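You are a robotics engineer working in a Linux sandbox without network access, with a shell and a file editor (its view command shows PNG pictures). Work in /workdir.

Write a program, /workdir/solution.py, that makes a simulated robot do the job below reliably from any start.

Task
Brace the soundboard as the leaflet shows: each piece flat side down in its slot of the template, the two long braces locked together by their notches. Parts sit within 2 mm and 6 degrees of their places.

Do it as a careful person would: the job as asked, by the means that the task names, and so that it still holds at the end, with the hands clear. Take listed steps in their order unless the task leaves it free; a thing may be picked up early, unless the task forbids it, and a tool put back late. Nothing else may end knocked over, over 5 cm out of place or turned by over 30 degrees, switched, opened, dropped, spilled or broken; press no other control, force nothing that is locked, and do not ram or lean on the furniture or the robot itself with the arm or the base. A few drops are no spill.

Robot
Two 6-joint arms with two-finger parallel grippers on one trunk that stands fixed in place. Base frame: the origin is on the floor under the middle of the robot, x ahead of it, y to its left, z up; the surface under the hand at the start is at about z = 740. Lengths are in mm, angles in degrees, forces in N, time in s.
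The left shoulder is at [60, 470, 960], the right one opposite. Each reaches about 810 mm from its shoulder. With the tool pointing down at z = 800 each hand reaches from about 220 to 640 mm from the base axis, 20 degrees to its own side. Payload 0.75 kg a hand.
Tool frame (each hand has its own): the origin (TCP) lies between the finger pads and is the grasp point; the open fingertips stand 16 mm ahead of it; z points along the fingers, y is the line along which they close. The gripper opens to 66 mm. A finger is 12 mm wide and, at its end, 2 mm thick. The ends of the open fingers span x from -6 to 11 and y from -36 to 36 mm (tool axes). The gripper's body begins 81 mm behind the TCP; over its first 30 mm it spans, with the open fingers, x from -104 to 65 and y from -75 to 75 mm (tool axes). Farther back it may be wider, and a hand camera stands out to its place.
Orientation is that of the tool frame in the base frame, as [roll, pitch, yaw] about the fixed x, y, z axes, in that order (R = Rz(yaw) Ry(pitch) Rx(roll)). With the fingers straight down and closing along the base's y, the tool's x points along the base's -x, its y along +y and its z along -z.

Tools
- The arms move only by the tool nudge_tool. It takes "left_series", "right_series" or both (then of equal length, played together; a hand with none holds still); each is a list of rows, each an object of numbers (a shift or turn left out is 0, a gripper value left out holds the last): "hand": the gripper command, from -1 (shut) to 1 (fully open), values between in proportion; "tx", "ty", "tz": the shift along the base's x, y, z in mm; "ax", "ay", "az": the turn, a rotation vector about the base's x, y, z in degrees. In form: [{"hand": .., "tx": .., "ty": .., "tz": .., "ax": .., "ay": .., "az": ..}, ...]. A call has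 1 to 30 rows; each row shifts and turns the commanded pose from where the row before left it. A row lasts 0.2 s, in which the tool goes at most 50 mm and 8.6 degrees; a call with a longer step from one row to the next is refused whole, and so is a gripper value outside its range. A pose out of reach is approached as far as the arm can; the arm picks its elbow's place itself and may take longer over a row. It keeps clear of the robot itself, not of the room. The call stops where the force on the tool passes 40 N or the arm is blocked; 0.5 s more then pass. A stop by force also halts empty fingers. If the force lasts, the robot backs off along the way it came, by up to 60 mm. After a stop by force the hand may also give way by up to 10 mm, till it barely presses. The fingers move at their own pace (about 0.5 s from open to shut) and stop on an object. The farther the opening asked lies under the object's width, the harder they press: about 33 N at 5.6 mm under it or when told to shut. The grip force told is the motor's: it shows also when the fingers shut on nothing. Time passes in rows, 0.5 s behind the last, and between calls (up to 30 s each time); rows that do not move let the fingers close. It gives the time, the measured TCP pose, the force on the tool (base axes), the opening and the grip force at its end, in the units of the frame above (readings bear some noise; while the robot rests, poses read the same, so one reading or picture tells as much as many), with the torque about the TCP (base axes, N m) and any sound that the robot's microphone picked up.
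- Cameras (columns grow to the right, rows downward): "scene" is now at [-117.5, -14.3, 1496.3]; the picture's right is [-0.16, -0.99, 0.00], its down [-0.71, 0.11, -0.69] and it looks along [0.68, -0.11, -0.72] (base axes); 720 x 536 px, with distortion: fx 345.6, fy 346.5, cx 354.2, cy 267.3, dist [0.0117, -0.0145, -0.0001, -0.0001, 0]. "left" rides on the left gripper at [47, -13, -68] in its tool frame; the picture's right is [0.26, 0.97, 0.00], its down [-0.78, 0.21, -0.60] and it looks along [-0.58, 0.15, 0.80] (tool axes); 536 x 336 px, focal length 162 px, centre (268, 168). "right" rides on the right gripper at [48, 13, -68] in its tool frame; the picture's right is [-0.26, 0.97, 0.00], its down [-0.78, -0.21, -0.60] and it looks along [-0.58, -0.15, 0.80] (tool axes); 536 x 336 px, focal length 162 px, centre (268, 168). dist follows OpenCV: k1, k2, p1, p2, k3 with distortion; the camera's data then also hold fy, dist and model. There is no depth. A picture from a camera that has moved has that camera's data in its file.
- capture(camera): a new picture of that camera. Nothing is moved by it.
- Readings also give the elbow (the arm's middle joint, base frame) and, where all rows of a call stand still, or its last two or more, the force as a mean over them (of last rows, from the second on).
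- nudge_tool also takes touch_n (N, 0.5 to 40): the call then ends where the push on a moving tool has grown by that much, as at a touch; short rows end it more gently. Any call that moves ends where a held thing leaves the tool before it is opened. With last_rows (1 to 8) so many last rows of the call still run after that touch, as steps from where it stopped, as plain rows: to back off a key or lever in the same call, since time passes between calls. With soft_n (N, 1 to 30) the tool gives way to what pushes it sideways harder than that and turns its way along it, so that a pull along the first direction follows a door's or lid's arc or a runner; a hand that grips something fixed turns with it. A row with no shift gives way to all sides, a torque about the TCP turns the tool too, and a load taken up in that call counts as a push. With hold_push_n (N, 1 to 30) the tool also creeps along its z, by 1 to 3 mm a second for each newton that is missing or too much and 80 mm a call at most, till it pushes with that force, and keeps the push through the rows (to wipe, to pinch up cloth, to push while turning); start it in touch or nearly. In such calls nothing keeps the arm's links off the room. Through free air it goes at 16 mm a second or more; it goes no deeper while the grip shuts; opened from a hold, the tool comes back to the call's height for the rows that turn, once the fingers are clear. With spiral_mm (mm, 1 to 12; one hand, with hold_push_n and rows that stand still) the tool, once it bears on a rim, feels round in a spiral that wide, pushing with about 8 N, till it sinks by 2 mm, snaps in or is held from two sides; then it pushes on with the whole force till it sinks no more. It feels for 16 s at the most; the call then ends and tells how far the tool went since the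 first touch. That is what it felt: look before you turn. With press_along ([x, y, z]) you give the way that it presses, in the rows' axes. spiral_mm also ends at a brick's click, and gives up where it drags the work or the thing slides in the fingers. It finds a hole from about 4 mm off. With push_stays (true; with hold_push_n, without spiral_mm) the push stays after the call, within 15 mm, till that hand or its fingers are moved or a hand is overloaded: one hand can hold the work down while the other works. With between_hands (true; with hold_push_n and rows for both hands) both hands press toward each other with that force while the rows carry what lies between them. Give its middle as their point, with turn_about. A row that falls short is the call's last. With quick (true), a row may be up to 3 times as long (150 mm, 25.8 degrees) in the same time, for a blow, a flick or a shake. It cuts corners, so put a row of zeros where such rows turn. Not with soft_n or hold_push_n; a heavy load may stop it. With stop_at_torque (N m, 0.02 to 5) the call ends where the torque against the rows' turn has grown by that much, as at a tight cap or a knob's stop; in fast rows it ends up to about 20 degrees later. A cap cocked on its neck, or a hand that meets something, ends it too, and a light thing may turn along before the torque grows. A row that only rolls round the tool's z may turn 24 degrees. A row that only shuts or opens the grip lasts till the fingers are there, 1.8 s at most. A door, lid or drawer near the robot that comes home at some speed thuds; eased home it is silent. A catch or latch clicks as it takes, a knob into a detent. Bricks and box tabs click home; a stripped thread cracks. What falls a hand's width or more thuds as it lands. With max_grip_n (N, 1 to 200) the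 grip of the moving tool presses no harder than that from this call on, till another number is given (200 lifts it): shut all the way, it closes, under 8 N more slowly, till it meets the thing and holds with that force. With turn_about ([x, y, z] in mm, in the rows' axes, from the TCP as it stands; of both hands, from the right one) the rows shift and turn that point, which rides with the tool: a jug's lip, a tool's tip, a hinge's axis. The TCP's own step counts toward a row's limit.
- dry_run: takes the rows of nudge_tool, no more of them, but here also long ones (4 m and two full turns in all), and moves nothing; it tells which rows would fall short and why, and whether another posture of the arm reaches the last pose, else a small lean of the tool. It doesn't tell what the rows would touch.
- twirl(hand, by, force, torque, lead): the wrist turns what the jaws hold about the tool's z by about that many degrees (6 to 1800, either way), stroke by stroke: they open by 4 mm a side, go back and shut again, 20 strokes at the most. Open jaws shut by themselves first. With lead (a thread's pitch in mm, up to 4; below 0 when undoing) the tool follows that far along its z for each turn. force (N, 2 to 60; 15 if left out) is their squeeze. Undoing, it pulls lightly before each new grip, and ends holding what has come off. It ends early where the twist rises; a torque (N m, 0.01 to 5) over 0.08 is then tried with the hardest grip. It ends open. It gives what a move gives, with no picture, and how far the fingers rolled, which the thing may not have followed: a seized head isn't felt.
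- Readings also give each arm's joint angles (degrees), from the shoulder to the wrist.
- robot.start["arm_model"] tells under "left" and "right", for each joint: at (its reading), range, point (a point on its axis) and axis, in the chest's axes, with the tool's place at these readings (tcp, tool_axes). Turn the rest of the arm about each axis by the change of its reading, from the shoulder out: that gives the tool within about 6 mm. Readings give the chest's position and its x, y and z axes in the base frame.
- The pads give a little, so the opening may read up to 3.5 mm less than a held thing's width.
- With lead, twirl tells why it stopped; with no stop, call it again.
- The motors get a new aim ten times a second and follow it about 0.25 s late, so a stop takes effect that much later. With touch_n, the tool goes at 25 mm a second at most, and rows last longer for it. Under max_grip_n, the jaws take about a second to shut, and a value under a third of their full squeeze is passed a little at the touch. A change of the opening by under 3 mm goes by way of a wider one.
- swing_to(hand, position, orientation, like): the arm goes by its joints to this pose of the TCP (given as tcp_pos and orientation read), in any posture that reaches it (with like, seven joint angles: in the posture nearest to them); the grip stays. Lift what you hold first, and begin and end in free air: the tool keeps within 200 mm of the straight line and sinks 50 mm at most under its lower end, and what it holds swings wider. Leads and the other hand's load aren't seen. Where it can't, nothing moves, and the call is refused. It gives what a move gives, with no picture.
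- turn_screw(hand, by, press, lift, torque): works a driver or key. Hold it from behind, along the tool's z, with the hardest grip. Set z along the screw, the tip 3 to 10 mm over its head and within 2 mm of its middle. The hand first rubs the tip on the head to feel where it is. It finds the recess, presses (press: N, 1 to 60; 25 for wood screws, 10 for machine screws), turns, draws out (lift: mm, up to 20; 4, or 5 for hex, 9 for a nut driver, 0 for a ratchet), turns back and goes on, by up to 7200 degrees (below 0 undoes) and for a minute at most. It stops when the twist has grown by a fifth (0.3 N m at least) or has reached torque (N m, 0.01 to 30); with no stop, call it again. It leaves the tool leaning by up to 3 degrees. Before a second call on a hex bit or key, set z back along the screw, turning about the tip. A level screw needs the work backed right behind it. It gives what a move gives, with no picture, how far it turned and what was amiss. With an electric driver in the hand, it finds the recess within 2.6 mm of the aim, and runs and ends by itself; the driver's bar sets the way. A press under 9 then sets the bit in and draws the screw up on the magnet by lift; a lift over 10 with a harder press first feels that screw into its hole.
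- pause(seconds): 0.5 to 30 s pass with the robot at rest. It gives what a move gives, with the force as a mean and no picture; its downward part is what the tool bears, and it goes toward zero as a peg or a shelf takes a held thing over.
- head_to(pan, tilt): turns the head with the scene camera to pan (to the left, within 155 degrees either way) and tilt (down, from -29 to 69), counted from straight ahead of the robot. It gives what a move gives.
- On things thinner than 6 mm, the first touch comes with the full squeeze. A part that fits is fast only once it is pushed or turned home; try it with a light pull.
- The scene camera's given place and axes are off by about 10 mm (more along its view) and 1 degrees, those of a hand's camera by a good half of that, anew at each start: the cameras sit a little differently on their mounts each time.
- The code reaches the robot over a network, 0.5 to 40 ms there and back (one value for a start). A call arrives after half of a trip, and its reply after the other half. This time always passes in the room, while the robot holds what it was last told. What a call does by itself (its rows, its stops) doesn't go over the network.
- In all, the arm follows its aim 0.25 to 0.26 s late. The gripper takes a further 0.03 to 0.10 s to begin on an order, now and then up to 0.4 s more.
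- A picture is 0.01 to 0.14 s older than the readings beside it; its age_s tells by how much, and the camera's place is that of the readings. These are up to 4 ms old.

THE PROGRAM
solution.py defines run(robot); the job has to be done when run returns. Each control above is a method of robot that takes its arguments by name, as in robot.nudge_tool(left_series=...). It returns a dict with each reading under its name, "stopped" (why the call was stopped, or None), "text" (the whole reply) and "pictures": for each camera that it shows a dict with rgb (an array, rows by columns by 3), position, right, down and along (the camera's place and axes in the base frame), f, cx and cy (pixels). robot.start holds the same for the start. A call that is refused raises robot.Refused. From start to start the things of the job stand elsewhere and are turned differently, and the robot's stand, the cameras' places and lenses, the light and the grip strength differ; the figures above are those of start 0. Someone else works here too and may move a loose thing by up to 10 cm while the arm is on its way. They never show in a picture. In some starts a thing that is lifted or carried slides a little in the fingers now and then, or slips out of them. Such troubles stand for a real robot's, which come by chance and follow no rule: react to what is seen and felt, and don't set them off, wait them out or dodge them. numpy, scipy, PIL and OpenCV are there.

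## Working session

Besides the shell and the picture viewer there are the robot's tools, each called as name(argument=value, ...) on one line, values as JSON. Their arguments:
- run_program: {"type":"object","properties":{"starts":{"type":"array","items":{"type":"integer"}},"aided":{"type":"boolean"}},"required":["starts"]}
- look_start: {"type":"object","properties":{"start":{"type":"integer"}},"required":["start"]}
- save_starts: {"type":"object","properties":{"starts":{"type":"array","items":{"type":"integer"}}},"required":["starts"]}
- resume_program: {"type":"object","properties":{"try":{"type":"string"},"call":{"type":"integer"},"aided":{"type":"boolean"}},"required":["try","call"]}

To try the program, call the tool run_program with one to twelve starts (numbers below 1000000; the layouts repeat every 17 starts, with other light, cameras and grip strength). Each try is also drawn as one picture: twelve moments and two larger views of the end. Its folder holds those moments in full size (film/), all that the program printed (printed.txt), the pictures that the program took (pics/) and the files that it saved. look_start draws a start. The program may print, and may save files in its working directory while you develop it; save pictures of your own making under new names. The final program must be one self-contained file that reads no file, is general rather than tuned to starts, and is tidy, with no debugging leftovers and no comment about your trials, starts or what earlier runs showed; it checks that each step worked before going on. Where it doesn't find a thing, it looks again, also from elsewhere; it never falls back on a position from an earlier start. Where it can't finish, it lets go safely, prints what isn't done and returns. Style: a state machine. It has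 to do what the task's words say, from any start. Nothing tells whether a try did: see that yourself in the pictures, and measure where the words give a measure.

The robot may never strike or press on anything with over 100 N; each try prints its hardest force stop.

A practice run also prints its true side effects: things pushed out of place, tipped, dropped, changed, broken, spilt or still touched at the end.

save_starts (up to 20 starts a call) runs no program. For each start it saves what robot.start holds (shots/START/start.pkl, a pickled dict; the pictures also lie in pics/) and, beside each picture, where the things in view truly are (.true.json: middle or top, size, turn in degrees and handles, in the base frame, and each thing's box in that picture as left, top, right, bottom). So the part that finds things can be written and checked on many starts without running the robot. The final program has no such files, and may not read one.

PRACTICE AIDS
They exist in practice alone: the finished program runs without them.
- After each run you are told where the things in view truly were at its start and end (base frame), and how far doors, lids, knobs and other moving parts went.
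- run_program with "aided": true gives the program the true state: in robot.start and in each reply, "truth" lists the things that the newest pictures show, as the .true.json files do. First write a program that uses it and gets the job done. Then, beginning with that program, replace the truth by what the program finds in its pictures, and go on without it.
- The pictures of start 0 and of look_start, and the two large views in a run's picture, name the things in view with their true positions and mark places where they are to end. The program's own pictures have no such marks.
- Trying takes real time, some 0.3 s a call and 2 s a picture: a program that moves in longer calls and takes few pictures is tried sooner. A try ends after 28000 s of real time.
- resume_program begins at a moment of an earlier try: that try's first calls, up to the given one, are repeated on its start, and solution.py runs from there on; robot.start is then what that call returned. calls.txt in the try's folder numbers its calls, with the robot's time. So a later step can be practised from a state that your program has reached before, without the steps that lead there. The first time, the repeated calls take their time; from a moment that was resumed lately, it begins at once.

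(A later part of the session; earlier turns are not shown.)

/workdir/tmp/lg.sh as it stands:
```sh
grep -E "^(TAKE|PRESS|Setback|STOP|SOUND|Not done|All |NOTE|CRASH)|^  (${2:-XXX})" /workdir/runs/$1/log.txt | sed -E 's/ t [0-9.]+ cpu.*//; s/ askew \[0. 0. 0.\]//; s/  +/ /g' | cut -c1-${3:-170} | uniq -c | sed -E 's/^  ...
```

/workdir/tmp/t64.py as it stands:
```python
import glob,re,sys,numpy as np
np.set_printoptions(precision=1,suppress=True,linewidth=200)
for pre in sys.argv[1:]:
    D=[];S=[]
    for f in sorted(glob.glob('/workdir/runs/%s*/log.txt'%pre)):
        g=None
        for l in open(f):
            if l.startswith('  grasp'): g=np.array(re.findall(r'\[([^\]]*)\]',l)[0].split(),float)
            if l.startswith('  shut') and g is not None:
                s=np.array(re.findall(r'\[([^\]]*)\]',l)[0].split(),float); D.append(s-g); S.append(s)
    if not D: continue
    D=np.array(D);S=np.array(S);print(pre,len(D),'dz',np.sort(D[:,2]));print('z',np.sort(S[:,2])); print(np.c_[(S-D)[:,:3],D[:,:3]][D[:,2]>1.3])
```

run_program(starts=[187,188,189,192,193,194,195,197,198,200,201,202])

```text
start 187: the program ran to its end; ended at 1352 s after 666 calls; force stops 0; side effects: none; picture: runs/027_start187/film.png
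truly, at the start (base frame, mm): notched long brace middle [539.0, 185.0, 748.0], turned -7.0 degrees; lapped long brace middle [576.0, 250.0, 748.0], turned 177.0 degrees; thick cross bar middle [444.0, -362.0, 748.0], turned -4.0 degrees; long tone bar middle [509.0, 359.0, 746.0], turned -13.0 degrees; short tone bar middle [390.0, 303.0, 746.0], turned 2.0 degrees; finger brace middle [667.0, -399.0, 745.0], turned 130.0 degrees; finger brace middle [588.0, -372.0, 745.0], turned -75.0 degrees; finger brace middle [525.0, -488.0, 745.0], turned -170.0 degrees; finger brace middle [630.0, -508.0, 745.0], turned 44.0 degrees; bridge plate middle [452.0, -444.0, 748.0], turned -99.0 degrees; flat neck brace middle [381.0, -496.0, 757.0], turned -16.0 degrees; silver pickup middle [378.0, 718.0, 751.0], turned -90.0 degrees; wide pickup ring middle [490.0, 718.0, 743.0], turned -90.0 degrees; slim white pickup middle [378.0, 790.0, 751.0], turned -90.0 degrees; slim pickup ring middle [490.0, 790.0, 743.0], turned -90.0 degrees; black pickup middle [378.0, 862.0, 751.0], turned -90.0 degrees
truly, at the end (base frame, mm): notched long brace middle [482.0, -97.0, 763.0], turned -45.0 degrees; lapped long brace middle [519.0, -97.0, 763.0], turned -135.0 degrees; thick cross bar middle [499.0, -243.0, 763.0], turned 0.0 degrees; long tone bar middle [488.0, 19.0, 761.0], turned -16.0 degrees; short tone bar middle [518.0, 62.0, 761.0], turned -16.0 degrees; finger brace middle [559.0, -103.0, 760.0], turned 135.0 degrees; finger brace middle [553.0, -207.0, 760.0], turned -90.0 degrees; finger brace middle [442.0, -104.0, 760.0], turned -135.0 degrees; finger brace middle [446.0, -207.0, 760.0], turned 90.0 degrees; bridge plate middle [500.0, -40.0, 757.0], turned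 180.0 degrees; flat neck brace middle [500.0, -272.0, 758.0], turned 0.0 degrees; ribbed rest middle [390.0, -466.0, 747.0], turned -106.0 degrees; silver pickup middle [378.0, 718.0, 751.0], turned -90.0 degrees; wide pickup ring middle [490.0, 718.0, 743.0], turned -90.0 degrees
All pieces are in their slots.
cpu 50 wall 986

start 188: the program ran to its end; ended at 1323 s after 613 calls; force stops 0; side effects: none; picture: runs/027_start188/film.png
truly, at the start (base frame, mm): notched long brace middle [426.0, 123.0, 748.0], turned 3.0 degrees; lapped long brace middle [513.0, 164.0, 748.0], turned 3.0 degrees; thick cross bar middle [390.0, -621.0, 748.0], turned 141.0 degrees; long tone bar middle [534.0, 330.0, 746.0], turned 49.0 degrees; short tone bar middle [345.0, 337.0, 746.0], turned -63.0 degrees; finger brace middle [529.0, -512.0, 745.0], turned -72.0 degrees; finger brace middle [592.0, -438.0, 745.0], turned 4.0 degrees; finger brace middle [749.0, -422.0, 745.0], turned -34.0 degrees; bridge plate middle [322.0, -411.0, 756.0], turned -23.0 degrees; flat neck brace middle [329.0, -482.0, 757.0], turned 2.0 degrees; ribbed rest middle [328.0, -451.0, 747.0], turned -88.0 degrees
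truly, at the end (base frame, mm): notched long brace middle [432.0, -147.0, 763.0], turned -45.0 degrees; lapped long brace middle [469.0, -147.0, 763.0], turned -135.0 degrees; thick cross bar middle [449.0, -293.0, 763.0], turned 180.0 degrees; long tone bar middle [438.0, -31.0, 761.0], turned -16.0 degrees; short tone bar middle [468.0, 12.0, 761.0], turned 164.0 degrees; finger brace middle [391.0, -154.0, 760.0], turned 45.0 degrees; finger brace middle [503.0, -257.0, 760.0], turned 90.0 degrees; finger brace middle [397.0, -257.0, 760.0], turned 90.0 degrees; finger brace middle [509.0, -155.0, 760.0], turned 135.0 degrees; bridge plate middle [450.0, -90.0, 757.0], turned 0.0 degrees; flat neck brace middle [450.0, -323.0, 758.0], turned 0.0 degrees; ribbed rest middle [328.0, -451.0, 747.0], turned -88.0 degrees; silver pickup middle [328.0, 668.0, 751.0], turned -90.0 degrees; wide pickup ring middle [440.0, 668.0, 743.0], turned -90.0 degrees; slim pickup ring middle [440.0, 740.0, 743.0], turned -90.0 degrees
All pieces are in their slots.
cpu 74 wall 989

start 189: the program ran to its end; ended at 1306 s after 614 calls; force stops 0; side effects: none; picture: runs/027_start189/film.png
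truly, at the start (base frame, mm): notched long brace middle [490.0, 172.0, 748.0], turned 2.0 degrees; lapped long brace middle [486.0, 222.0, 748.0], turned 5.0 degrees; thick cross bar middle [420.0, -615.0, 748.0], turned 164.0 degrees; long tone bar middle [495.0, 273.0, 746.0], turned 2.0 degrees; short tone bar middle [418.0, 397.0, 746.0], turned 91.0 degrees; finger brace middle [509.0, -368.0, 745.0], turned -10.0 degrees; finger brace middle [519.0, -423.0, 745.0], turned -106.0 degrees; finger brace middle [772.0, -408.0, 745.0], turned -67.0 degrees; finger brace middle [629.0, -470.0, 745.0], turned 146.0 degrees; bridge plate middle [438.0, -409.0, 748.0], turned -81.0 degrees; flat neck brace middle [412.0, -504.0, 757.0], turned 24.0 degrees; silver pickup middle [378.0, 718.0, 751.0], turned -90.0 degrees; wide pickup ring middle [490.0, 718.0, 743.0], turned -90.0 degrees; ribbed rest middle [399.0, -476.0, 747.0], turned -66.0 degrees; slim white pickup middle [378.0, 790.0, 751.0], turned -90.0 degrees; slim pickup ring middle [490.0, 790.0, 743.0], turned -90.0 degrees
truly, at the end (base frame, mm): notched long brace middle [482.0, -97.0, 763.0], turned -45.0 degrees; lapped long brace middle [519.0, -97.0, 763.0], turned -135.0 degrees; thick cross bar middle [501.0, -243.0, 763.0], turned -180.0 degrees; long tone bar middle [488.0, 19.0, 761.0], turned 164.0 degrees; short tone bar middle [518.0, 62.0, 761.0], turned 164.0 degrees; finger brace middle [441.0, -103.0, 760.0], turned 45.0 degrees; finger brace middle [553.0, -207.0, 760.0], turned -90.0 degrees; finger brace middle [447.0, -207.0, 760.0], turned -90.0 degrees; finger brace middle [559.0, -104.0, 760.0], turned 135.0 degrees; bridge plate middle [500.0, -40.0, 757.0], turned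 -180.0 degrees; flat neck brace middle [500.0, -272.0, 758.0], turned 0.0 degrees; ribbed rest middle [399.0, -476.0, 747.0], turned -66.0 degrees; silver pickup middle [378.0, 718.0, 751.0], turned -90.0 degrees
All pieces are in their slots.
cpu 52 wall 975

start 192: the program ran to its end; ended at 1097 s after 540 calls; force stops 0; side effects: none; picture: runs/027_start192/film.png
truly, at the start (base frame, mm): notched long brace middle [538.0, 194.0, 748.0], turned -4.0 degrees; lapped long brace middle [490.0, 228.0, 748.0], turned 0.0 degrees; thick cross bar middle [392.0, -363.0, 748.0], turned -173.0 degrees; long tone bar middle [532.0, 262.0, 746.0], turned -4.0 degrees; short tone bar middle [699.0, 346.0, 746.0], turned -76.0 degrees; finger brace middle [703.0, -408.0, 745.0], turned 131.0 degrees; finger brace middle [574.0, -389.0, 745.0], turned 18.0 degrees; finger brace middle [614.0, -463.0, 745.0], turned -41.0 degrees; finger brace middle [608.0, -508.0, 745.0], turned -159.0 degrees; bridge plate middle [403.0, -433.0, 756.0], turned 155.0 degrees; flat neck brace middle [423.0, -498.0, 757.0], turned 8.0 degrees; ribbed rest middle [419.0, -468.0, 747.0], turned -82.0 degrees
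truly, at the end (base frame, mm): notched long brace middle [482.0, -97.0, 763.0], turned -45.0 degrees; lapped long brace middle [519.0, -97.0, 763.0], turned -135.0 degrees; thick cross bar middle [499.0, -243.0, 763.0], turned 180.0 degrees; long tone bar middle [488.0, 19.0, 761.0], turned -16.0 degrees; short tone bar middle [518.0, 62.0, 761.0], turned -16.0 degrees; finger brace middle [447.0, -207.0, 760.0], turned -90.0 degrees; finger brace middle [442.0, -104.0, 760.0], turned 45.0 degrees; finger brace middle [560.0, -104.0, 760.0], turned -45.0 degrees; finger brace middle [553.0, -207.0, 760.0], turned -90.0 degrees; bridge plate middle [500.0, -40.0, 757.0], turned -180.0 degrees; flat neck brace middle [500.0, -272.0, 758.0], turned 0.0 degrees; ribbed rest middle [419.0, -468.0, 747.0], turned -82.0 degrees; silver pickup middle [378.0, 718.0, 751.0], turned -90.0 degrees; wide pickup ring middle [490.0, 718.0, 743.0], turned -90.0 degrees; slim white pickup middle [378.0, 790.0, 751.0], turned -90.0 degrees
All pieces are in their slots.
cpu 48 wall 822

start 193: the program ran to its end; ended at 1476 s after 704 calls; force stops 0; side effects: none; picture: runs/027_start193/film.png
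truly, at the start (base frame, mm): notched long brace middle [523.0, 285.0, 748.0], turned 1.0 degrees; lapped long brace middle [524.0, 330.0, 748.0], turned 0.0 degrees; thick cross bar middle [382.0, -467.0, 748.0], turned 87.0 degrees; long tone bar middle [520.0, 372.0, 746.0], turned 1.0 degrees; short tone bar middle [542.0, 450.0, 746.0], turned -51.0 degrees; finger brace middle [689.0, -294.0, 745.0], turned 125.0 degrees; finger brace middle [569.0, -278.0, 745.0], turned -14.0 degrees; finger brace middle [624.0, -366.0, 745.0], turned 164.0 degrees; finger brace middle [628.0, -489.0, 745.0], turned 74.0 degrees; bridge plate middle [537.0, -356.0, 752.0], turned 36.0 degrees; flat neck brace middle [492.0, -434.0, 757.0], turned 9.0 degrees; ribbed rest middle [487.0, -404.0, 747.0], turned -81.0 degrees
truly, at the end (base frame, mm): notched long brace middle [532.0, 3.0, 763.0], turned -45.0 degrees; lapped long brace middle [568.0, 3.0, 763.0], turned -135.0 degrees; thick cross bar middle [551.0, -143.0, 763.0], turned 180.0 degrees; long tone bar middle [538.0, 118.0, 761.0], turned -16.0 degrees; short tone bar middle [568.0, 161.0, 761.0], turned -16.0 degrees; finger brace middle [497.0, -107.0, 760.0], turned -90.0 degrees; finger brace middle [492.0, -4.0, 760.0], turned 45.0 degrees; finger brace middle [609.0, -5.0, 760.0], turned -44.0 degrees; finger brace middle [603.0, -107.0, 760.0], turned 90.0 degrees; bridge plate middle [550.0, 60.0, 757.0], turned 0.0 degrees; flat neck brace middle [550.0, -172.0, 758.0], turned 0.0 degrees; ribbed rest middle [487.0, -403.0, 747.0], turned -81.0 degrees
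All pieces are in their slots.
cpu 54 wall 1060

start 194: the program ran to its end; ended at 1171 s after 556 calls; force stops 0; side effects: none; picture: runs/027_start194/film.png
truly, at the start (base frame, mm): notched long brace middle [473.0, 201.0, 748.0], turned -1.0 degrees; lapped long brace middle [440.0, 228.0, 748.0], turned 0.0 degrees; thick cross bar middle [391.0, -399.0, 748.0], turned -29.0 degrees; long tone bar middle [442.0, 266.0, 746.0], turned 6.0 degrees; short tone bar middle [394.0, 322.0, 746.0], turned -12.0 degrees; finger brace middle [542.0, -357.0, 745.0], turned -25.0 degrees; finger brace middle [574.0, -433.0, 745.0], turned 17.0 degrees; finger brace middle [480.0, -518.0, 745.0], turned 175.0 degrees; finger brace middle [376.0, -599.0, 745.0], turned -158.0 degrees; bridge plate middle [320.0, -417.0, 753.0], turned -104.0 degrees; flat neck brace middle [335.0, -502.0, 757.0], turned -29.0 degrees; wide pickup ring middle [440.0, 718.0, 743.0], turned -90.0 degrees; silver pickup middle [328.0, 718.0, 751.0], turned -90.0 degrees; slim pickup ring middle [440.0, 790.0, 743.0], turned -90.0 degrees; slim white pickup middle [328.0, 790.0, 751.0], turned -90.0 degrees; switch parts holder middle [548.0, 790.0, 752.0], turned -90.0 degrees
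truly, at the end (base frame, mm): notched long brace middle [432.0, -97.0, 763.0], turned -45.0 degrees; lapped long brace middle [469.0, -96.0, 763.0], turned -135.0 degrees; thick cross bar middle [451.0, -243.0, 763.0], turned 0.0 degrees; long tone bar middle [438.0, 19.0, 761.0], turned -16.0 degrees; short tone bar middle [468.0, 62.0, 761.0], turned -16.0 degrees; finger brace middle [509.0, -105.0, 760.0], turned -45.0 degrees; finger brace middle [502.0, -207.0, 760.0], turned 90.0 degrees; finger brace middle [391.0, -105.0, 760.0], turned -135.0 degrees; finger brace middle [397.0, -209.0, 760.0], turned -90.0 degrees; bridge plate middle [450.0, -40.0, 757.0], turned 0.0 degrees; flat neck brace middle [450.0, -272.0, 758.0], turned 0.0 degrees; ribbed rest middle [350.0, -475.0, 747.0], turned -119.0 degrees
All pieces are in their slots.
cpu 47 wall 902

start 195: the program ran to its end; ended at 1448 s after 732 calls; force stops 0; side effects: none; picture: runs/027_start195/film.png
truly, at the start (base frame, mm): notched long brace middle [619.0, 263.0, 748.0], turned 173.0 degrees; lapped long brace middle [588.0, 314.0, 748.0], turned -2.0 degrees; thick cross bar middle [511.0, -251.0, 748.0], turned 2.0 degrees; long tone bar middle [470.0, 473.0, 746.0], turned -1.0 degrees; short tone bar middle [672.0, 417.0, 746.0], turned -142.0 degrees; finger brace middle [687.0, -253.0, 745.0], turned 26.0 degrees; finger brace middle [611.0, -297.0, 745.0], turned 2.0 degrees; finger brace middle [759.0, -315.0, 745.0], turned 32.0 degrees; finger brace middle [566.0, -482.0, 745.0], turned 136.0 degrees; bridge plate middle [608.0, -382.0, 742.0], turned 105.0 degrees; flat neck brace middle [457.0, -377.0, 757.0], turned 4.0 degrees; ribbed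 rest middle [455.0, -346.0, 747.0], turned -86.0 degrees
truly, at the end (base frame, mm): notched long brace middle [532.0, 3.0, 763.0], turned -45.0 degrees; lapped long brace middle [568.0, 3.0, 763.0], turned -135.0 degrees; thick cross bar middle [551.0, -143.0, 763.0], turned 0.0 degrees; long tone bar middle [538.0, 118.0, 761.0], turned -16.0 degrees; short tone bar middle [568.0, 162.0, 761.0], turned 164.0 degrees; finger brace middle [603.0, -107.0, 760.0], turned 90.0 degrees; finger brace middle [491.0, -4.0, 760.0], turned 45.0 degrees; finger brace middle [497.0, -107.0, 760.0], turned 90.0 degrees; finger brace middle [609.0, -4.0, 760.0], turned -45.0 degrees; bridge plate middle [550.0, 60.0, 757.0], turned 180.0 degrees; flat neck brace middle [550.0, -173.0, 758.0], turned 0.0 degrees; ribbed rest middle [455.0, -346.0, 747.0], turned -86.0 degrees
All pieces are in their slots.
cpu 58 wall 1124

start 197: the program ran to its end; ended at 1344 s after 603 calls; force stops 0; side effects: none; picture: runs/027_start197/film.png
truly, at the start (base frame, mm): notched long brace middle [491.0, 174.0, 748.0], turned 2.0 degrees; lapped long brace middle [527.0, 231.0, 748.0], turned 3.0 degrees; thick cross bar middle [563.0, -606.0, 748.0], turned -4.0 degrees; long tone bar middle [466.0, 269.0, 746.0], turned 0.0 degrees; short tone bar middle [522.0, 344.0, 746.0], turned -155.0 degrees; finger brace middle [654.0, -378.0, 745.0], turned -149.0 degrees; finger brace middle [546.0, -447.0, 745.0], turned -35.0 degrees; finger brace middle [541.0, -386.0, 745.0], turned -47.0 degrees; finger brace middle [615.0, -538.0, 745.0], turned 49.0 degrees; bridge plate middle [409.0, -372.0, 753.0], turned -35.0 degrees; flat neck brace middle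 [401.0, -460.0, 757.0], turned -30.0 degrees; ribbed rest middle [417.0, -433.0, 747.0], turned -120.0 degrees
truly, at the end (base frame, mm): notched long brace middle [482.0, -97.0, 763.0], turned -45.0 degrees; lapped long brace middle [519.0, -97.0, 763.0], turned -135.0 degrees; thick cross bar middle [499.0, -243.0, 763.0], turned 0.0 degrees; long tone bar middle [488.0, 19.0, 761.0], turned -16.0 degrees; short tone bar middle [518.0, 62.0, 761.0], turned 164.0 degrees; finger brace middle [447.0, -208.0, 760.0], turned -90.0 degrees; finger brace middle [560.0, -104.0, 760.0], turned -45.0 degrees; finger brace middle [441.0, -104.0, 760.0], turned 45.0 degrees; finger brace middle [553.0, -209.0, 760.0], turned -90.0 degrees; bridge plate middle [500.0, -40.0, 757.0], turned -180.0 degrees; flat neck brace middle [501.0, -272.0, 758.0], turned 0.0 degrees; ribbed rest middle [417.0, -433.0, 747.0], turned -120.0 degrees; silver pickup middle [378.0, 718.0, 751.0], turned -90.0 degrees
All pieces are in their slots.
cpu 62 wall 981

start 198: the program ran to its end; ended at 1178 s after 576 calls; force stops 0; side effects: none; picture: runs/027_start198/film.png
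truly, at the start (base frame, mm): notched long brace middle [530.0, 184.0, 748.0], turned -3.0 degrees; lapped long brace middle [546.0, 223.0, 748.0], turned 3.0 degrees; thick cross bar middle [517.0, -380.0, 748.0], turned 6.0 degrees; long tone bar middle [556.0, 261.0, 746.0], turned 1.0 degrees; short tone bar middle [541.0, 383.0, 746.0], turned 45.0 degrees; finger brace middle [686.0, -389.0, 745.0], turned -2.0 degrees; finger brace middle [628.0, -426.0, 745.0], turned 169.0 degrees; finger brace middle [735.0, -463.0, 745.0], turned 45.0 degrees; finger brace middle [653.0, -581.0, 745.0], turned 12.0 degrees; bridge plate middle [551.0, -452.0, 748.0], turned -89.0 degrees; flat neck brace middle [477.0, -519.0, 757.0], turned -8.0 degrees; ribbed rest middle [481.0, -488.0, 747.0], turned -98.0 degrees
truly, at the end (base frame, mm): notched long brace middle [532.0, -97.0, 763.0], turned -45.0 degrees; lapped long brace middle [569.0, -96.0, 763.0], turned -135.0 degrees; thick cross bar middle [550.0, -244.0, 763.0], turned 0.0 degrees; long tone bar middle [538.0, 19.0, 761.0], turned -16.0 degrees; short tone bar middle [568.0, 62.0, 761.0], turned -16.0 degrees; finger brace middle [491.0, -104.0, 760.0], turned 45.0 degrees; finger brace middle [610.0, -104.0, 760.0], turned 135.0 degrees; finger brace middle [497.0, -207.0, 760.0], turned 90.0 degrees; finger brace middle [603.0, -207.0, 760.0], turned 90.0 degrees; bridge plate middle [550.0, -40.0, 757.0], turned 180.0 degrees; flat neck brace middle [550.0, -272.0, 758.0], turned 0.0 degrees; ribbed rest middle [481.0, -488.0, 747.0], turned -98.0 degrees; silver pickup middle [428.0, 718.0, 751.0], turned -90.0 degrees
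All pieces are in their slots.
cpu 53 wall 921

start 200: the program ran to its end; ended at 1258 s after 613 calls; force stops 0; side effects: none; picture: runs/027_start200/film.png
truly, at the start (base frame, mm): notched long brace middle [483.0, 180.0, 748.0], turned -176.0 degrees; lapped long brace middle [465.0, 217.0, 748.0], turned 0.0 degrees; thick cross bar middle [424.0, -371.0, 748.0], turned -9.0 degrees; long tone bar middle [534.0, 262.0, 746.0], turned 11.0 degrees; short tone bar middle [394.0, 412.0, 746.0], turned -87.0 degrees; finger brace middle [723.0, -303.0, 745.0], turned 14.0 degrees; finger brace middle [670.0, -398.0, 745.0], turned -87.0 degrees; finger brace middle [522.0, -472.0, 745.0], turned -171.0 degrees; finger brace middle [605.0, -487.0, 745.0], turned 12.0 degrees; bridge plate middle [538.0, -402.0, 747.0], turned -19.0 degrees; flat neck brace middle [390.0, -503.0, 757.0], turned 7.0 degrees; ribbed rest middle [386.0, -473.0, 747.0], turned -83.0 degrees
truly, at the end (base frame, mm): notched long brace middle [482.0, -97.0, 763.0], turned -45.0 degrees; lapped long brace middle [519.0, -96.0, 763.0], turned -135.0 degrees; thick cross bar middle [500.0, -243.0, 763.0], turned 0.0 degrees; long tone bar middle [488.0, 19.0, 761.0], turned -16.0 degrees; short tone bar middle [518.0, 62.0, 761.0], turned -16.0 degrees; finger brace middle [553.0, -207.0, 760.0], turned 90.0 degrees; finger brace middle [447.0, -207.0, 760.0], turned -90.0 degrees; finger brace middle [559.0, -104.0, 760.0], turned 135.0 degrees; finger brace middle [441.0, -104.0, 760.0], turned 45.0 degrees; bridge plate middle [500.0, -40.0, 757.0], turned 0.0 degrees; flat neck brace middle [500.0, -272.0, 758.0], turned 0.0 degrees; ribbed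 rest middle [386.0, -473.0, 747.0], turned -83.0 degrees; silver pickup middle [378.0, 718.0, 751.0], turned -90.0 degrees
All pieces are in their slots.
cpu 54 wall 985

start 201: the program ran to its end; ended at 2130 s after 1072 calls; force stops 0; side effects: none; picture: runs/027_start201/film.png
truly, at the start (base frame, mm): notched long brace middle [549.0, 243.0, 748.0], turned 4.0 degrees; lapped long brace middle [549.0, 280.0, 748.0], turned -1.0 degrees; thick cross bar middle [469.0, -321.0, 748.0], turned 1.0 degrees; long tone bar middle [538.0, 336.0, 746.0], turned 2.0 degrees; short tone bar middle [548.0, 454.0, 746.0], turned 38.0 degrees; finger brace middle [699.0, -312.0, 745.0], turned 45.0 degrees; finger brace middle [617.0, -340.0, 745.0], turned -8.0 degrees; finger brace middle [677.0, -377.0, 745.0], turned -163.0 degrees; finger brace middle [584.0, -380.0, 745.0], turned 31.0 degrees; bridge plate middle [518.0, -369.0, 753.0], turned 93.0 degrees; flat neck brace middle [471.0, -438.0, 757.0], turned 1.0 degrees; ribbed rest middle [471.0, -407.0, 747.0], turned -89.0 degrees
truly, at the end (base frame, mm): notched long brace middle [532.0, -47.0, 763.0], turned -45.0 degrees; lapped long brace middle [569.0, -47.0, 763.0], turned -135.0 degrees; thick cross bar middle [550.0, -193.0, 763.0], turned 0.0 degrees; long tone bar middle [537.0, 69.0, 761.0], turned -16.0 degrees; short tone bar middle [568.0, 112.0, 761.0], turned -16.0 degrees; finger brace middle [497.0, -157.0, 760.0], turned 90.0 degrees; finger brace middle [608.0, -54.0, 760.0], turned 134.0 degrees; finger brace middle [603.0, -157.0, 760.0], turned -90.0 degrees; finger brace middle [491.0, -53.0, 760.0], turned 45.0 degrees; bridge plate middle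 [550.0, 10.0, 757.0], turned 0.0 degrees; flat neck brace middle [550.0, -222.0, 758.0], turned 0.0 degrees; ribbed rest middle [463.0, -408.0, 747.0], turned -88.0 degrees
All pieces are in their slots.
cpu 84 wall 1496

start 202: the program ran to its end; ended at 1553 s after 787 calls; force stops 0; side effects: none; picture: runs/027_start202/film.png
truly, at the start (base frame, mm): notched long brace middle [603.0, 242.0, 748.0], turned -2.0 degrees; lapped long brace middle [506.0, 292.0, 748.0], turned 1.0 degrees; thick cross bar middle [465.0, -311.0, 748.0], turned 0.0 degrees; long tone bar middle [597.0, 320.0, 746.0], turned -2.0 degrees; short tone bar middle [545.0, 468.0, 746.0], turned 165.0 degrees; finger brace middle [685.0, -379.0, 745.0], turned -107.0 degrees; finger brace middle [679.0, -331.0, 745.0], turned -2.0 degrees; finger brace middle [622.0, -425.0, 745.0], turned -73.0 degrees; finger brace middle [607.0, -502.0, 745.0], turned 13.0 degrees; bridge plate middle [563.0, -363.0, 742.0], turned 104.0 degrees; flat neck brace middle [482.0, -427.0, 757.0], turned 8.0 degrees; ribbed rest middle [478.0, -397.0, 747.0], turned -82.0 degrees
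truly, at the end (base frame, mm): notched long brace middle [531.0, -46.0, 763.0], turned -45.0 degrees; lapped long brace middle [568.0, -46.0, 763.0], turned -135.0 degrees; thick cross bar middle [551.0, -194.0, 763.0], turned 0.0 degrees; long tone bar middle [538.0, 68.0, 761.0], turned -16.0 degrees; short tone bar middle [568.0, 112.0, 761.0], turned 164.0 degrees; finger brace middle [497.0, -157.0, 760.0], turned -90.0 degrees; finger brace middle [610.0, -54.0, 760.0], turned 135.0 degrees; finger brace middle [491.0, -53.0, 760.0], turned 45.0 degrees; finger brace middle [603.0, -158.0, 760.0], turned 90.0 degrees; bridge plate middle [550.0, 10.0, 757.0], turned 0.0 degrees; flat neck brace middle [550.0, -222.0, 758.0], turned 0.0 degrees; ribbed rest middle [478.0, -397.0, 747.0], turned -82.0 degrees
All pieces are in their slots.
cpu 59 wall 1130
```

```bash
cd /workdir; rm -rf tmp/src_v8; cp -r src tmp/src_v8; for r in runs/027_*; do echo "== $r"; grep -E "^(TAKE|Setback|STOP|PRESS|SOUND)" $r/log.txt | awk '/^TAKE/{t=$0; sub(/ t [0-9.]+ cpu.*/,"",t); sub(/ askew \[0. 0. 0.\]/,"",t); gsub(/ +/," ",t); p=0; next} {if(!p){print substr(t,6,170); p=1} print "      " substr($0,1,110)}' | uniq -c | sed -E 's/^ +1 //'; done
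```

```text
== runs/027_start187
finger brace [ 653.4 -391.5 740.3] yaw 130 tilt 0 right along 0 heading 180 pitch 20 h 7.2 open 20 -> far lower finger brace lean -13.5 call 284
      Setback: the fingers have sunk too low on the finger brace
finger brace [ 653.5 -391.5 741. ] yaw 131 tilt 0 right along 0 heading 180 pitch 10 h 6.4 open 25 askew [ -3. 0. -15.] -> far lower finger brace lean -13.5 call 303
      3       Setback: the finger brace didn't go in
== runs/027_start188
finger brace [ 733.8 -427.8 739.9] yaw 147 tilt 0 right along 0 heading 180 pitch 28 h 7.8 open 31 askew [-14. 0. -26.] -> near upper finger brace lean 0.0 call 411
      Setback: the fingers don't get to their place on the finger brace
finger brace [ 735.2 -429.1 740.3] yaw 146 tilt 1 right along 0 heading 180 pitch 28 h 7.8 open 31 askew [-14. 0. -26.] -> near upper finger brace lean 0.0 call 425
      Setback: the fingers don't get to their place on the finger brace
== runs/027_start189
long tone bar [488.2 280.5 740. ] yaw 2 tilt 0 left along -12 heading 0 pitch 10 h 6.4 open 21 -> long tone bar lean 0 call 213
      Setback: the long tone bar isn't where it should be
finger brace [374.1 54.6 758.4] yaw 90 tilt 0 right along 0 heading 0 pitch 20 h 7.2 open 20 -> near upper finger brace lean 0.0 call 465
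      Setback: the fingers have sunk too low on the finger brace
== runs/027_start192
== runs/027_start193
bridge plate [ 538.5 -357. 749.7] yaw 36 tilt 12 right along -30 heading 0 pitch 28 h 3.5 open 45 -> STOP [464. 64. 758.] lean 0 call 48
      Setback: the bridge plate isn't where it should be
finger brace [ 692.4 -296.4 740. ] yaw 124 tilt 1 right along 0 heading 180 pitch 28 h 7.8 open 31 askew [-14. 0. -26.] -> near upper finger brace lean 0.0 call 534
      Setback: the fingers have sunk too low on the finger brace
== runs/027_start194
== runs/027_start195
notched long brace [612.4 267.3 740.1] yaw 173 tilt 0 left along 0 heading 180 pitch 10 h 6.4 open 21 -> STOP [355. 187. 740.] lean 0 call 128
      Setback: the fingers have sunk too low on the notched long brace
finger brace [ 684.2 -249.9 739.8] yaw 26 tilt 0 right along 0 heading 0 pitch 28 h 7.8 open 20 -> far upper finger brace lean -13.5 call 483
      Setback: the fingers have sunk too low on the finger brace
finger brace [ 684.7 -249.7 739.8] yaw 27 tilt 0 right along 0 heading 0 pitch 35 h 8.4 open 20 -> far upper finger brace lean -13.5 call 499
      Setback: the finger brace isn't seated
== runs/027_start197

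      2       Setback: the bridge plate isn't where it should be
finger brace [ 627.3 -524. 740.1] yaw 49 tilt 0 right along 0 heading 0 pitch 10 h 6.4 open 20 -> far upper finger brace lean 0.0 call 432
      Setback: the fingers don't get to their place on the finger brace
== runs/027_start198
finger brace [ 626.2 -423.1 739.7] yaw 169 tilt 0 right along 0 heading 180 pitch 10 h 6.4 open 20 -> far lower finger brace lean -17.0 call 284
      Setback: the fingers don't get to their place on the finger brace
finger brace [ 732.4 -460.7 739.9] yaw 44 tilt 0 right along 0 heading 0 pitch 28 h 7.8 open 20 askew [ 9. 0. -5.] -> near upper finger brace lean 0.0 call 421
      Setback: the fingers have sunk too low on the finger brace
== runs/027_start200
finger brace [ 625. -477.5 739.5] yaw 13 tilt 0 right along 0 heading 0 pitch 10 h 6.4 open 20 -> near lower finger brace lean 0.0 call 347
      Setback: the fingers don't get to their place on the finger brace
finger brace [ 625.3 -478. 739. ] yaw 13 tilt 1 right along 0 heading 0 pitch 0 h 5.5 open 20 -> near lower finger brace lean 0.0 call 362
      Setback: the fingers have sunk too low on the finger brace
finger brace [ 689.6 -386.9 739.9] yaw 93 tilt 0 right along 0 heading 0 pitch 10 h 6.4 open 20 askew [10. 0. -2.] -> far upper finger brace lean 0.0 call 426
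      Setback: the fingers don't get to their place on the finger brace
== runs/027_start201
finger brace [ 621.7 -344.2 740. ] yaw 171 tilt 0 right along 0 heading 180 pitch 10 h 6.4 open 20 -> far lower finger brace lean -29.0 call 283
      4       Setback: the finger brace didn't go in
finger brace [ 367.4 -146.1 739.9] yaw -91 tilt 0 right along 0 heading 180 pitch 0 h 5.5 open 20 -> far lower finger brace lean 29.0 call 409
      Setback: the finger brace isn't seated
      PRESS finger brace right [ 8.8  0.  11. ] [ 0.02  0.48  2.44 27.29 -3.87 -1.6 ] call 454
finger brace [ 588.9 -384.3 739.9] yaw 31 tilt 0 right along 0 heading 0 pitch 10 h 6.4 open 20 -> near lower finger brace lean 0.0 call 494
      Setback: the finger brace isn't where it should be
finger brace [439.4 91.6 758.5] yaw 89 tilt 0 right along 0 heading 0 pitch 35 h 8.4 open 20 -> far upper finger brace lean 0.0 call 630
      Setback: the fingers have sunk too low on the finger brace
finger brace [440.3 90.8 758.7] yaw 89 tilt 0 right along 0 heading 0 pitch 28 h 7.8 open 25 askew [ 7. 0. 13.] -> far upper finger brace lean -13.5 call 654
      4       Setback: the finger brace didn't go in
finger brace [ 704.6 -317.7 740. ] yaw 44 tilt 1 right along 0 heading 0 pitch 28 h 7.8 open 25 askew [ 7. 0. 13.] -> near upper finger brace lean 0.0 call 862
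      Setback: the fingers don't get to their place on the finger brace
finger brace [ 705.3 -316.9 740.1] yaw 44 tilt 2 right along 0 heading 0 pitch 35 h 8.4 open 20 -> near upper finger brace lean 0.0 call 882
      Setback: the fingers don't get to their place on the finger brace
finger brace [ 705. -317.1 740.2] yaw 44 tilt 2 right along 0 heading 0 pitch 41 h 8.8 open 20 -> near upper finger brace lean 0.0 call 896
      Setback: the fingers don't get to their place on the finger brace
== runs/027_start202
finger brace [ 682.7 -311.7 739.9] yaw -3 tilt 0 right along 0 heading 0 pitch 20 h 7.2 open 20 -> far lower finger brace lean 29.0 call 323
      Setback: the finger brace didn't go in
      Setback: the finger brace isn't where it should be
      2       Setback: the finger brace didn't go in
finger brace [367.7 -81.3 739.5] yaw 90 tilt 0 right along 0 heading 0 pitch 10 h 6.4 open 20 -> far lower finger brace lean 29.0 call 441
      Setback: the fingers have sunk too low on the finger brace
finger brace [366.8 -80.1 739.1] yaw 90 tilt 0 right along 0 heading 0 pitch 0 h 5.5 open 20 -> far lower finger brace lean -29.0 call 457
      Setback: the fingers have sunk too low on the finger brace
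finger brace [ 625. -404.7 740.1] yaw 106 tilt 0 right along 0 heading 180 pitch 20 h 7.2 open 20 -> near lower finger brace lean 0.0 call 541
      Setback: the fingers have sunk too low on the finger brace
```

```bash
cd /workdir; for r in 187 188 200 201 202; do bash tmp/lg.sh 027_start$r "grasp|shut" 110 | grep -A2 "TAKE finger" | grep -E "grasp|shut" | head -8; echo; done;  bash tmp/lg.sh 027_start195 "grasp|shut" 130 | grep -A2 "TAKE notched"; python tmp/t64.py 027 | head -14
```

```text
 grasp [ 0.45 -0.61 1.24 0.13 0.07 -0.14] F [-4.7 -0.9 1.6] open 20.4 call 294
 shut [ 1.88 -0.28 3.24 0.02 0.26 -0.14] F [ 0.1 -0.1 0.4] open 6.3 call 295
 grasp [ 0.87 0.15 1.45 -0.14 0.05 0. ] F [ 0.8 -0.3 0.9] open 25.8 call 314
 shut [ 1.12 -0.36 2.1 0.14 0.36 -0.01] F [-5.3 -2.5 2.2] open 5.9 call 315
 grasp [ 0.85 -0.31 0.41 -0.21 0.18 -0.37] F [-1.5 -0.8 2.5] open 19.7 call 448
 shut [ 1.55 0.42 1.08 -0.33 0.38 -0.48] F [-2.1 0.2 2.6] open 6.0 call 449
 grasp [ 0.52 -0.12 0.33 0.05 0.29 0.19] F [-0.5 0.4 1.8] open 20.0 call 494
 shut [ 1.08 1.34 1.26 -0.46 0.36 0.2 ] F [-5.9 -1.2 2.6] open 6.3 call 495

 grasp [-0.44 0.15 1.37 -0.06 0.02 0.35] F [-1.1 0.2 1.3] open 20.1 call 293
 shut [ 0.62 -0.01 1.47 0.12 0.33 0.35] F [-7.4 0.2 3.1] open 6.2 call 294
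 grasp [-0.71 0.84 -0.8 0.02 0.07 -0.26] F [ 0.8 -0.5 0.8] open 20.0 call 342
 shut [-0.36 -0.21 -0.71 0.32 0.08 -0.26] F [-1.6 -0.2 1.4] open 6.1 call 343
 grasp [-0.19 0.09 -0.5 0. -0.06 -0.52] F [-3.4 -0.4 1.5] open 20.3 call 382
 shut [ 0.26 -0.08 -0.38 0.1 0.04 -0.52] F [-2.8 -0.6 2.9] open 5.8 call 383
 grasp [ 3.36 0.07 4.39 -0.35 -0.06 0.13] F [8.1 0.7 1.8] open 30.8 call 418
 grasp [ 2.85 -0.6 4.25 0.21 -0.12 0.05] F [10.9 1.8 3.4] open 30.9 call 432

 grasp [-0.39 -0.14 -0.13 -0.01 -0.15 -0.43] F [-0.4 0.7 2.8] open 19.6 call 311
 shut [ 1.77 0.07 1.9 -0.04 0.34 -0.43] F [-3.5 0.2 2.3] open 6.1 call 312
 grasp [ 1.36 0.77 2.41 -0.2 0.27 0.1 ] F [-2.8 0.3 2.6] open 20.0 call 355
 grasp [ 0.19 0.57 0.66 -0.02 0.11 0.03] F [-5. -0.4 2.2] open 20.1 call 370
 shut [ 2.04 1.01 2.94 -0.15 0.7 0.02] F [-6.3 0.2 1.9] open 5.9 call 371
 grasp [ 0.38 0.18 0.84 -0.01 0.14 -0.1 ] F [-1.3 0.9 2.4] open 20.3 call 386
 shut [ 0.92 0.57 1.06 -0.07 0.14 0. ] F [1.6 0.1 1.8] open 6.4 call 387
 grasp [ 1.02 1.85 2.36 -0.44 0.13 -0. ] F [-10.1 0.1 0.6] open 19.8 call 435

 grasp [-0.66 -0.24 1.2 0.05 -0.3 -0.15] F [ 1.1 -0.3 0.9] open 20.3 call 292
 shut [ 0.64 0.22 2.01 -0.04 0.1 -0.06] F [-1.8 -0.4 0.4] open 6.2 call 293
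 grasp [ 1.17 0.63 -0.18 -0.09 0.26 0.1 ] F [-3.5 -3.1 1.4] open 20.4 call 416
 shut [ 0.87 0.53 -0.08 -0.09 0.26 0.1 ] F [-1.3 -1.6 2.1] open 6.0 call 417
 grasp [ 1.41 -0.68 -0.05 0.2 0.44 -0.22] F [-5.4 -0.7 1.7] open 20.0 call 501
 shut [ 1.55 -0.16 0.01 0.01 0.44 -0.21] F [-6.9 -0.7 2.2] open 5.8 call 502
 grasp [ 0.54 -0.86 0.98 -0.14 -0.2 0.12] F [3.2 1.7 1.9] open 23.8 call 572
 shut [ 0.16 0.36 0.8 -0.18 -0.1 0.02] F [0.4 0.6 1.7] open 10.5 call 573

 grasp [ 0.42 -0.11 -0.01 0.13 0.28 -0.09] F [-5.7 -1.7 1.7] open 19.6 call 332
 shut [ 1.64 0.23 0.76 -0.04 0.57 0.02] F [-9.6 -2.8 1.4] open 6.1 call 333
 grasp [ 0.64 0.38 1.09 -0.03 0.23 -0.18] F [-1.9 -1.7 1.6] open 19.9 call 448
 shut [ 1.25 0.38 2.32 -0.02 0.33 -0.08] F [-0.3 -0.8 1.1] open 5.9 call 449
 grasp [ 1.32 -0.02 1.21 0.04 0.36 -0.18] F [-1.2 -3.4 1.6] open 20.0 call 463
 shut [ 1.72 0.18 2.34 -0.06 0.46 -0.18] F [-0.3 0.1 1.3] open 6.3 call 464
 grasp [ 0.03 1.28 1.46 -0.25 -0.14 -0.03] F [-3.1 -4.3 1.4] open 19.6 call 479
 shut [-0.3 1.08 1.58 -0.24 -0.24 -0.03] F [-3.6 -2.1 1.3] open 5.9 call 480

TAKE notched long brace [612.4 267.3 740.1] yaw 173 tilt 0 left along 0 heading 180 pitch 10 h 6.4 open 21 -> STOP [355. 187. 740.
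 grasp [ 0.91 0.34 -0.37 0.07 -0.23 0.05] F [ 1.1 -0.3 2.1] open 20.9 call 135
 shut [ 4.2 1.09 3.71 -0.15 0.57 -0.17] F [-4.1 1.4 0.8] open 7.1 call 136
--
TAKE notched long brace [612.9 268.2 740.1] yaw 173 tilt 0 left along -20 heading 180 pitch 20 h 7.2 open 21 -> STOP [355. 187. 74
 grasp [-0.79 0.45 -0.52 -0.05 -0.01 -0.05] F [-6.9 3.8 2.3] open 20.9 call 150
 shut [-0.8 -0.04 -0.09 -0.02 -0.01 -0.23] F [-8.9 3.5 2.8] open 7.1 call 151
TAKE notched long brace [354.3 188.2 740.5] yaw -90 tilt 1 left along -20 heading 0 pitch 20 h 7.2 open 21 -> notched long brace l
 grasp [ 0.85 0.65 0.13 -0.05 0.13 0.26] F [ 0.1 -0.1 2.2] open 21.0 call 172
 shut [ 0.93 0.31 0.42 -0.16 -0.08 -0.01] F [1.2 0. 4.9] open 6.9 call 173
027 183 dz [-1.9 -1.7 -1.4 -1.1 -1.1 -0.9 -0.9 -0.8 -0.7 -0.7 -0.7 -0.6 -0.6 -0.6 -0.6 -0.5 -0.5 -0.5 -0.5 -0.5 -0.5 -0.5 -0.4 -0.4 -0.4 -0.3 -0.3 -0.3 -0.3 -0.3 -0.3 -0.3 -0.3 -0.3 -0.3 -0.2 -0.2 -0.2 -0.2
 -0.2 -0.2 -0.2 -0.1 -0.1 -0.1 -0.1 -0.1 -0.1 -0.1 -0.1 -0.1 -0.1 -0.1 -0.1 -0.1 -0.  -0.  -0.  -0.  -0.  -0.  -0.   0.   0.   0.   0.   0.1  0.1  0.1  0.1  0.1  0.1  0.1  0.1  0.1  0.1  0.1  0.1
  0.1  0.1  0.1  0.1  0.1  0.1  0.1  0.1  0.1  0.1  0.1  0.1  0.1  0.1  0.1  0.1  0.2  0.2  0.2  0.2  0.2  0.2  0.2  0.2  0.2  0.2  0.2  0.2  0.2  0.2  0.2  0.2  0.2  0.2  0.2  0.2  0.2  0.2  0.2
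  0.2  0.3  0.3  0.3  0.3  0.3  0.3  0.3  0.3  0.3  0.3  0.3  0.3  0.3  0.4  0.4  0.4  0.4  0.4  0.4  0.5  0.5  0.5  0.5  0.6  0.6  0.6  0.6  0.6  0.6  0.6  0.7  0.7  0.7  0.7  0.7  0.7  0.7  0.7
  0.8  0.8  0.8  0.8  0.9  0.9  0.9  0.9  0.9  0.9  1.1  1.1  1.1  1.2  1.2  1.3  1.3  1.7  1.9  2.   2.   2.1  2.3  2.3  2.3  3.8  4.1]
z [-2.3 -1.9 -1.8 -1.6 -1.6 -1.6 -1.5 -1.3 -1.3 -1.2 -1.2 -1.1 -1.1 -1.1 -1.  -0.9 -0.9 -0.8 -0.8 -0.8 -0.7 -0.7 -0.7 -0.7 -0.7 -0.7 -0.7 -0.7 -0.7 -0.6 -0.6 -0.6 -0.6 -0.6 -0.6 -0.6 -0.6 -0.6 -0.5
 -0.5 -0.5 -0.5 -0.5 -0.5 -0.5 -0.5 -0.5 -0.5 -0.5 -0.5 -0.5 -0.4 -0.4 -0.4 -0.3 -0.3 -0.3 -0.3 -0.3 -0.3 -0.3 -0.2 -0.2 -0.2 -0.2 -0.2 -0.2 -0.2 -0.1 -0.1 -0.1 -0.1 -0.1 -0.1 -0.1 -0.1 -0.1 -0.1
 -0.1 -0.  -0.  -0.  -0.  -0.   0.   0.   0.   0.   0.   0.1  0.1  0.1  0.1  0.1  0.1  0.1  0.1  0.1  0.1  0.1  0.2  0.2  0.2  0.2  0.2  0.2  0.2  0.2  0.3  0.3  0.3  0.3  0.4  0.4  0.4  0.5  0.5
  0.5  0.5  0.5  0.5  0.6  0.6  0.6  0.6  0.6  0.6  0.7  0.7  0.7  0.7  0.8  0.8  0.8  0.8  0.8  0.8  0.8  0.8  0.9  1.   1.   1.1  1.1  1.1  1.1  1.1  1.1  1.2  1.2  1.2  1.2  1.2  1.2  1.2  1.3
  1.3  1.4  1.4  1.5  1.5  1.5  1.5  1.5  1.6  1.7  1.8  1.9  1.9  1.9  2.   2.   2.1  2.1  2.3  2.3  2.5  2.8  2.9  3.2  3.5  3.7  4. ]
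[[ 0.4 -0.6  1.2  1.4  0.3  2. ]
 [ 0.6  0.4 -0.3  3.2 -1.1  3.8]
 [-0.5  0.5 -0.1  0.7 -2.2  2.1]
 [ 0.9  0.3 -0.4  3.3  0.8  4.1]
```

```bash
cd /workdir; sed -n 130,140p runs/027_start195/calls.txt | cut -c1-260; ls runs/027_start195 | grep -v fit
```

```text
130 312.0 s capture
131 313.8 s nudge_tool
132 315.1 s nudge_tool
133 315.8 s swing_to
134 316.5 s swing_to
135 318.2 s nudge_tool
136 319.8 s nudge_tool
137 320.9 s nudge_tool
138 323.0 s nudge_tool
139 324.3 s nudge_tool
140 325.4 s nudge_tool
calls.txt
film
film.png
log.pkl
log.txt
pics
printed.txt
solution.py
```

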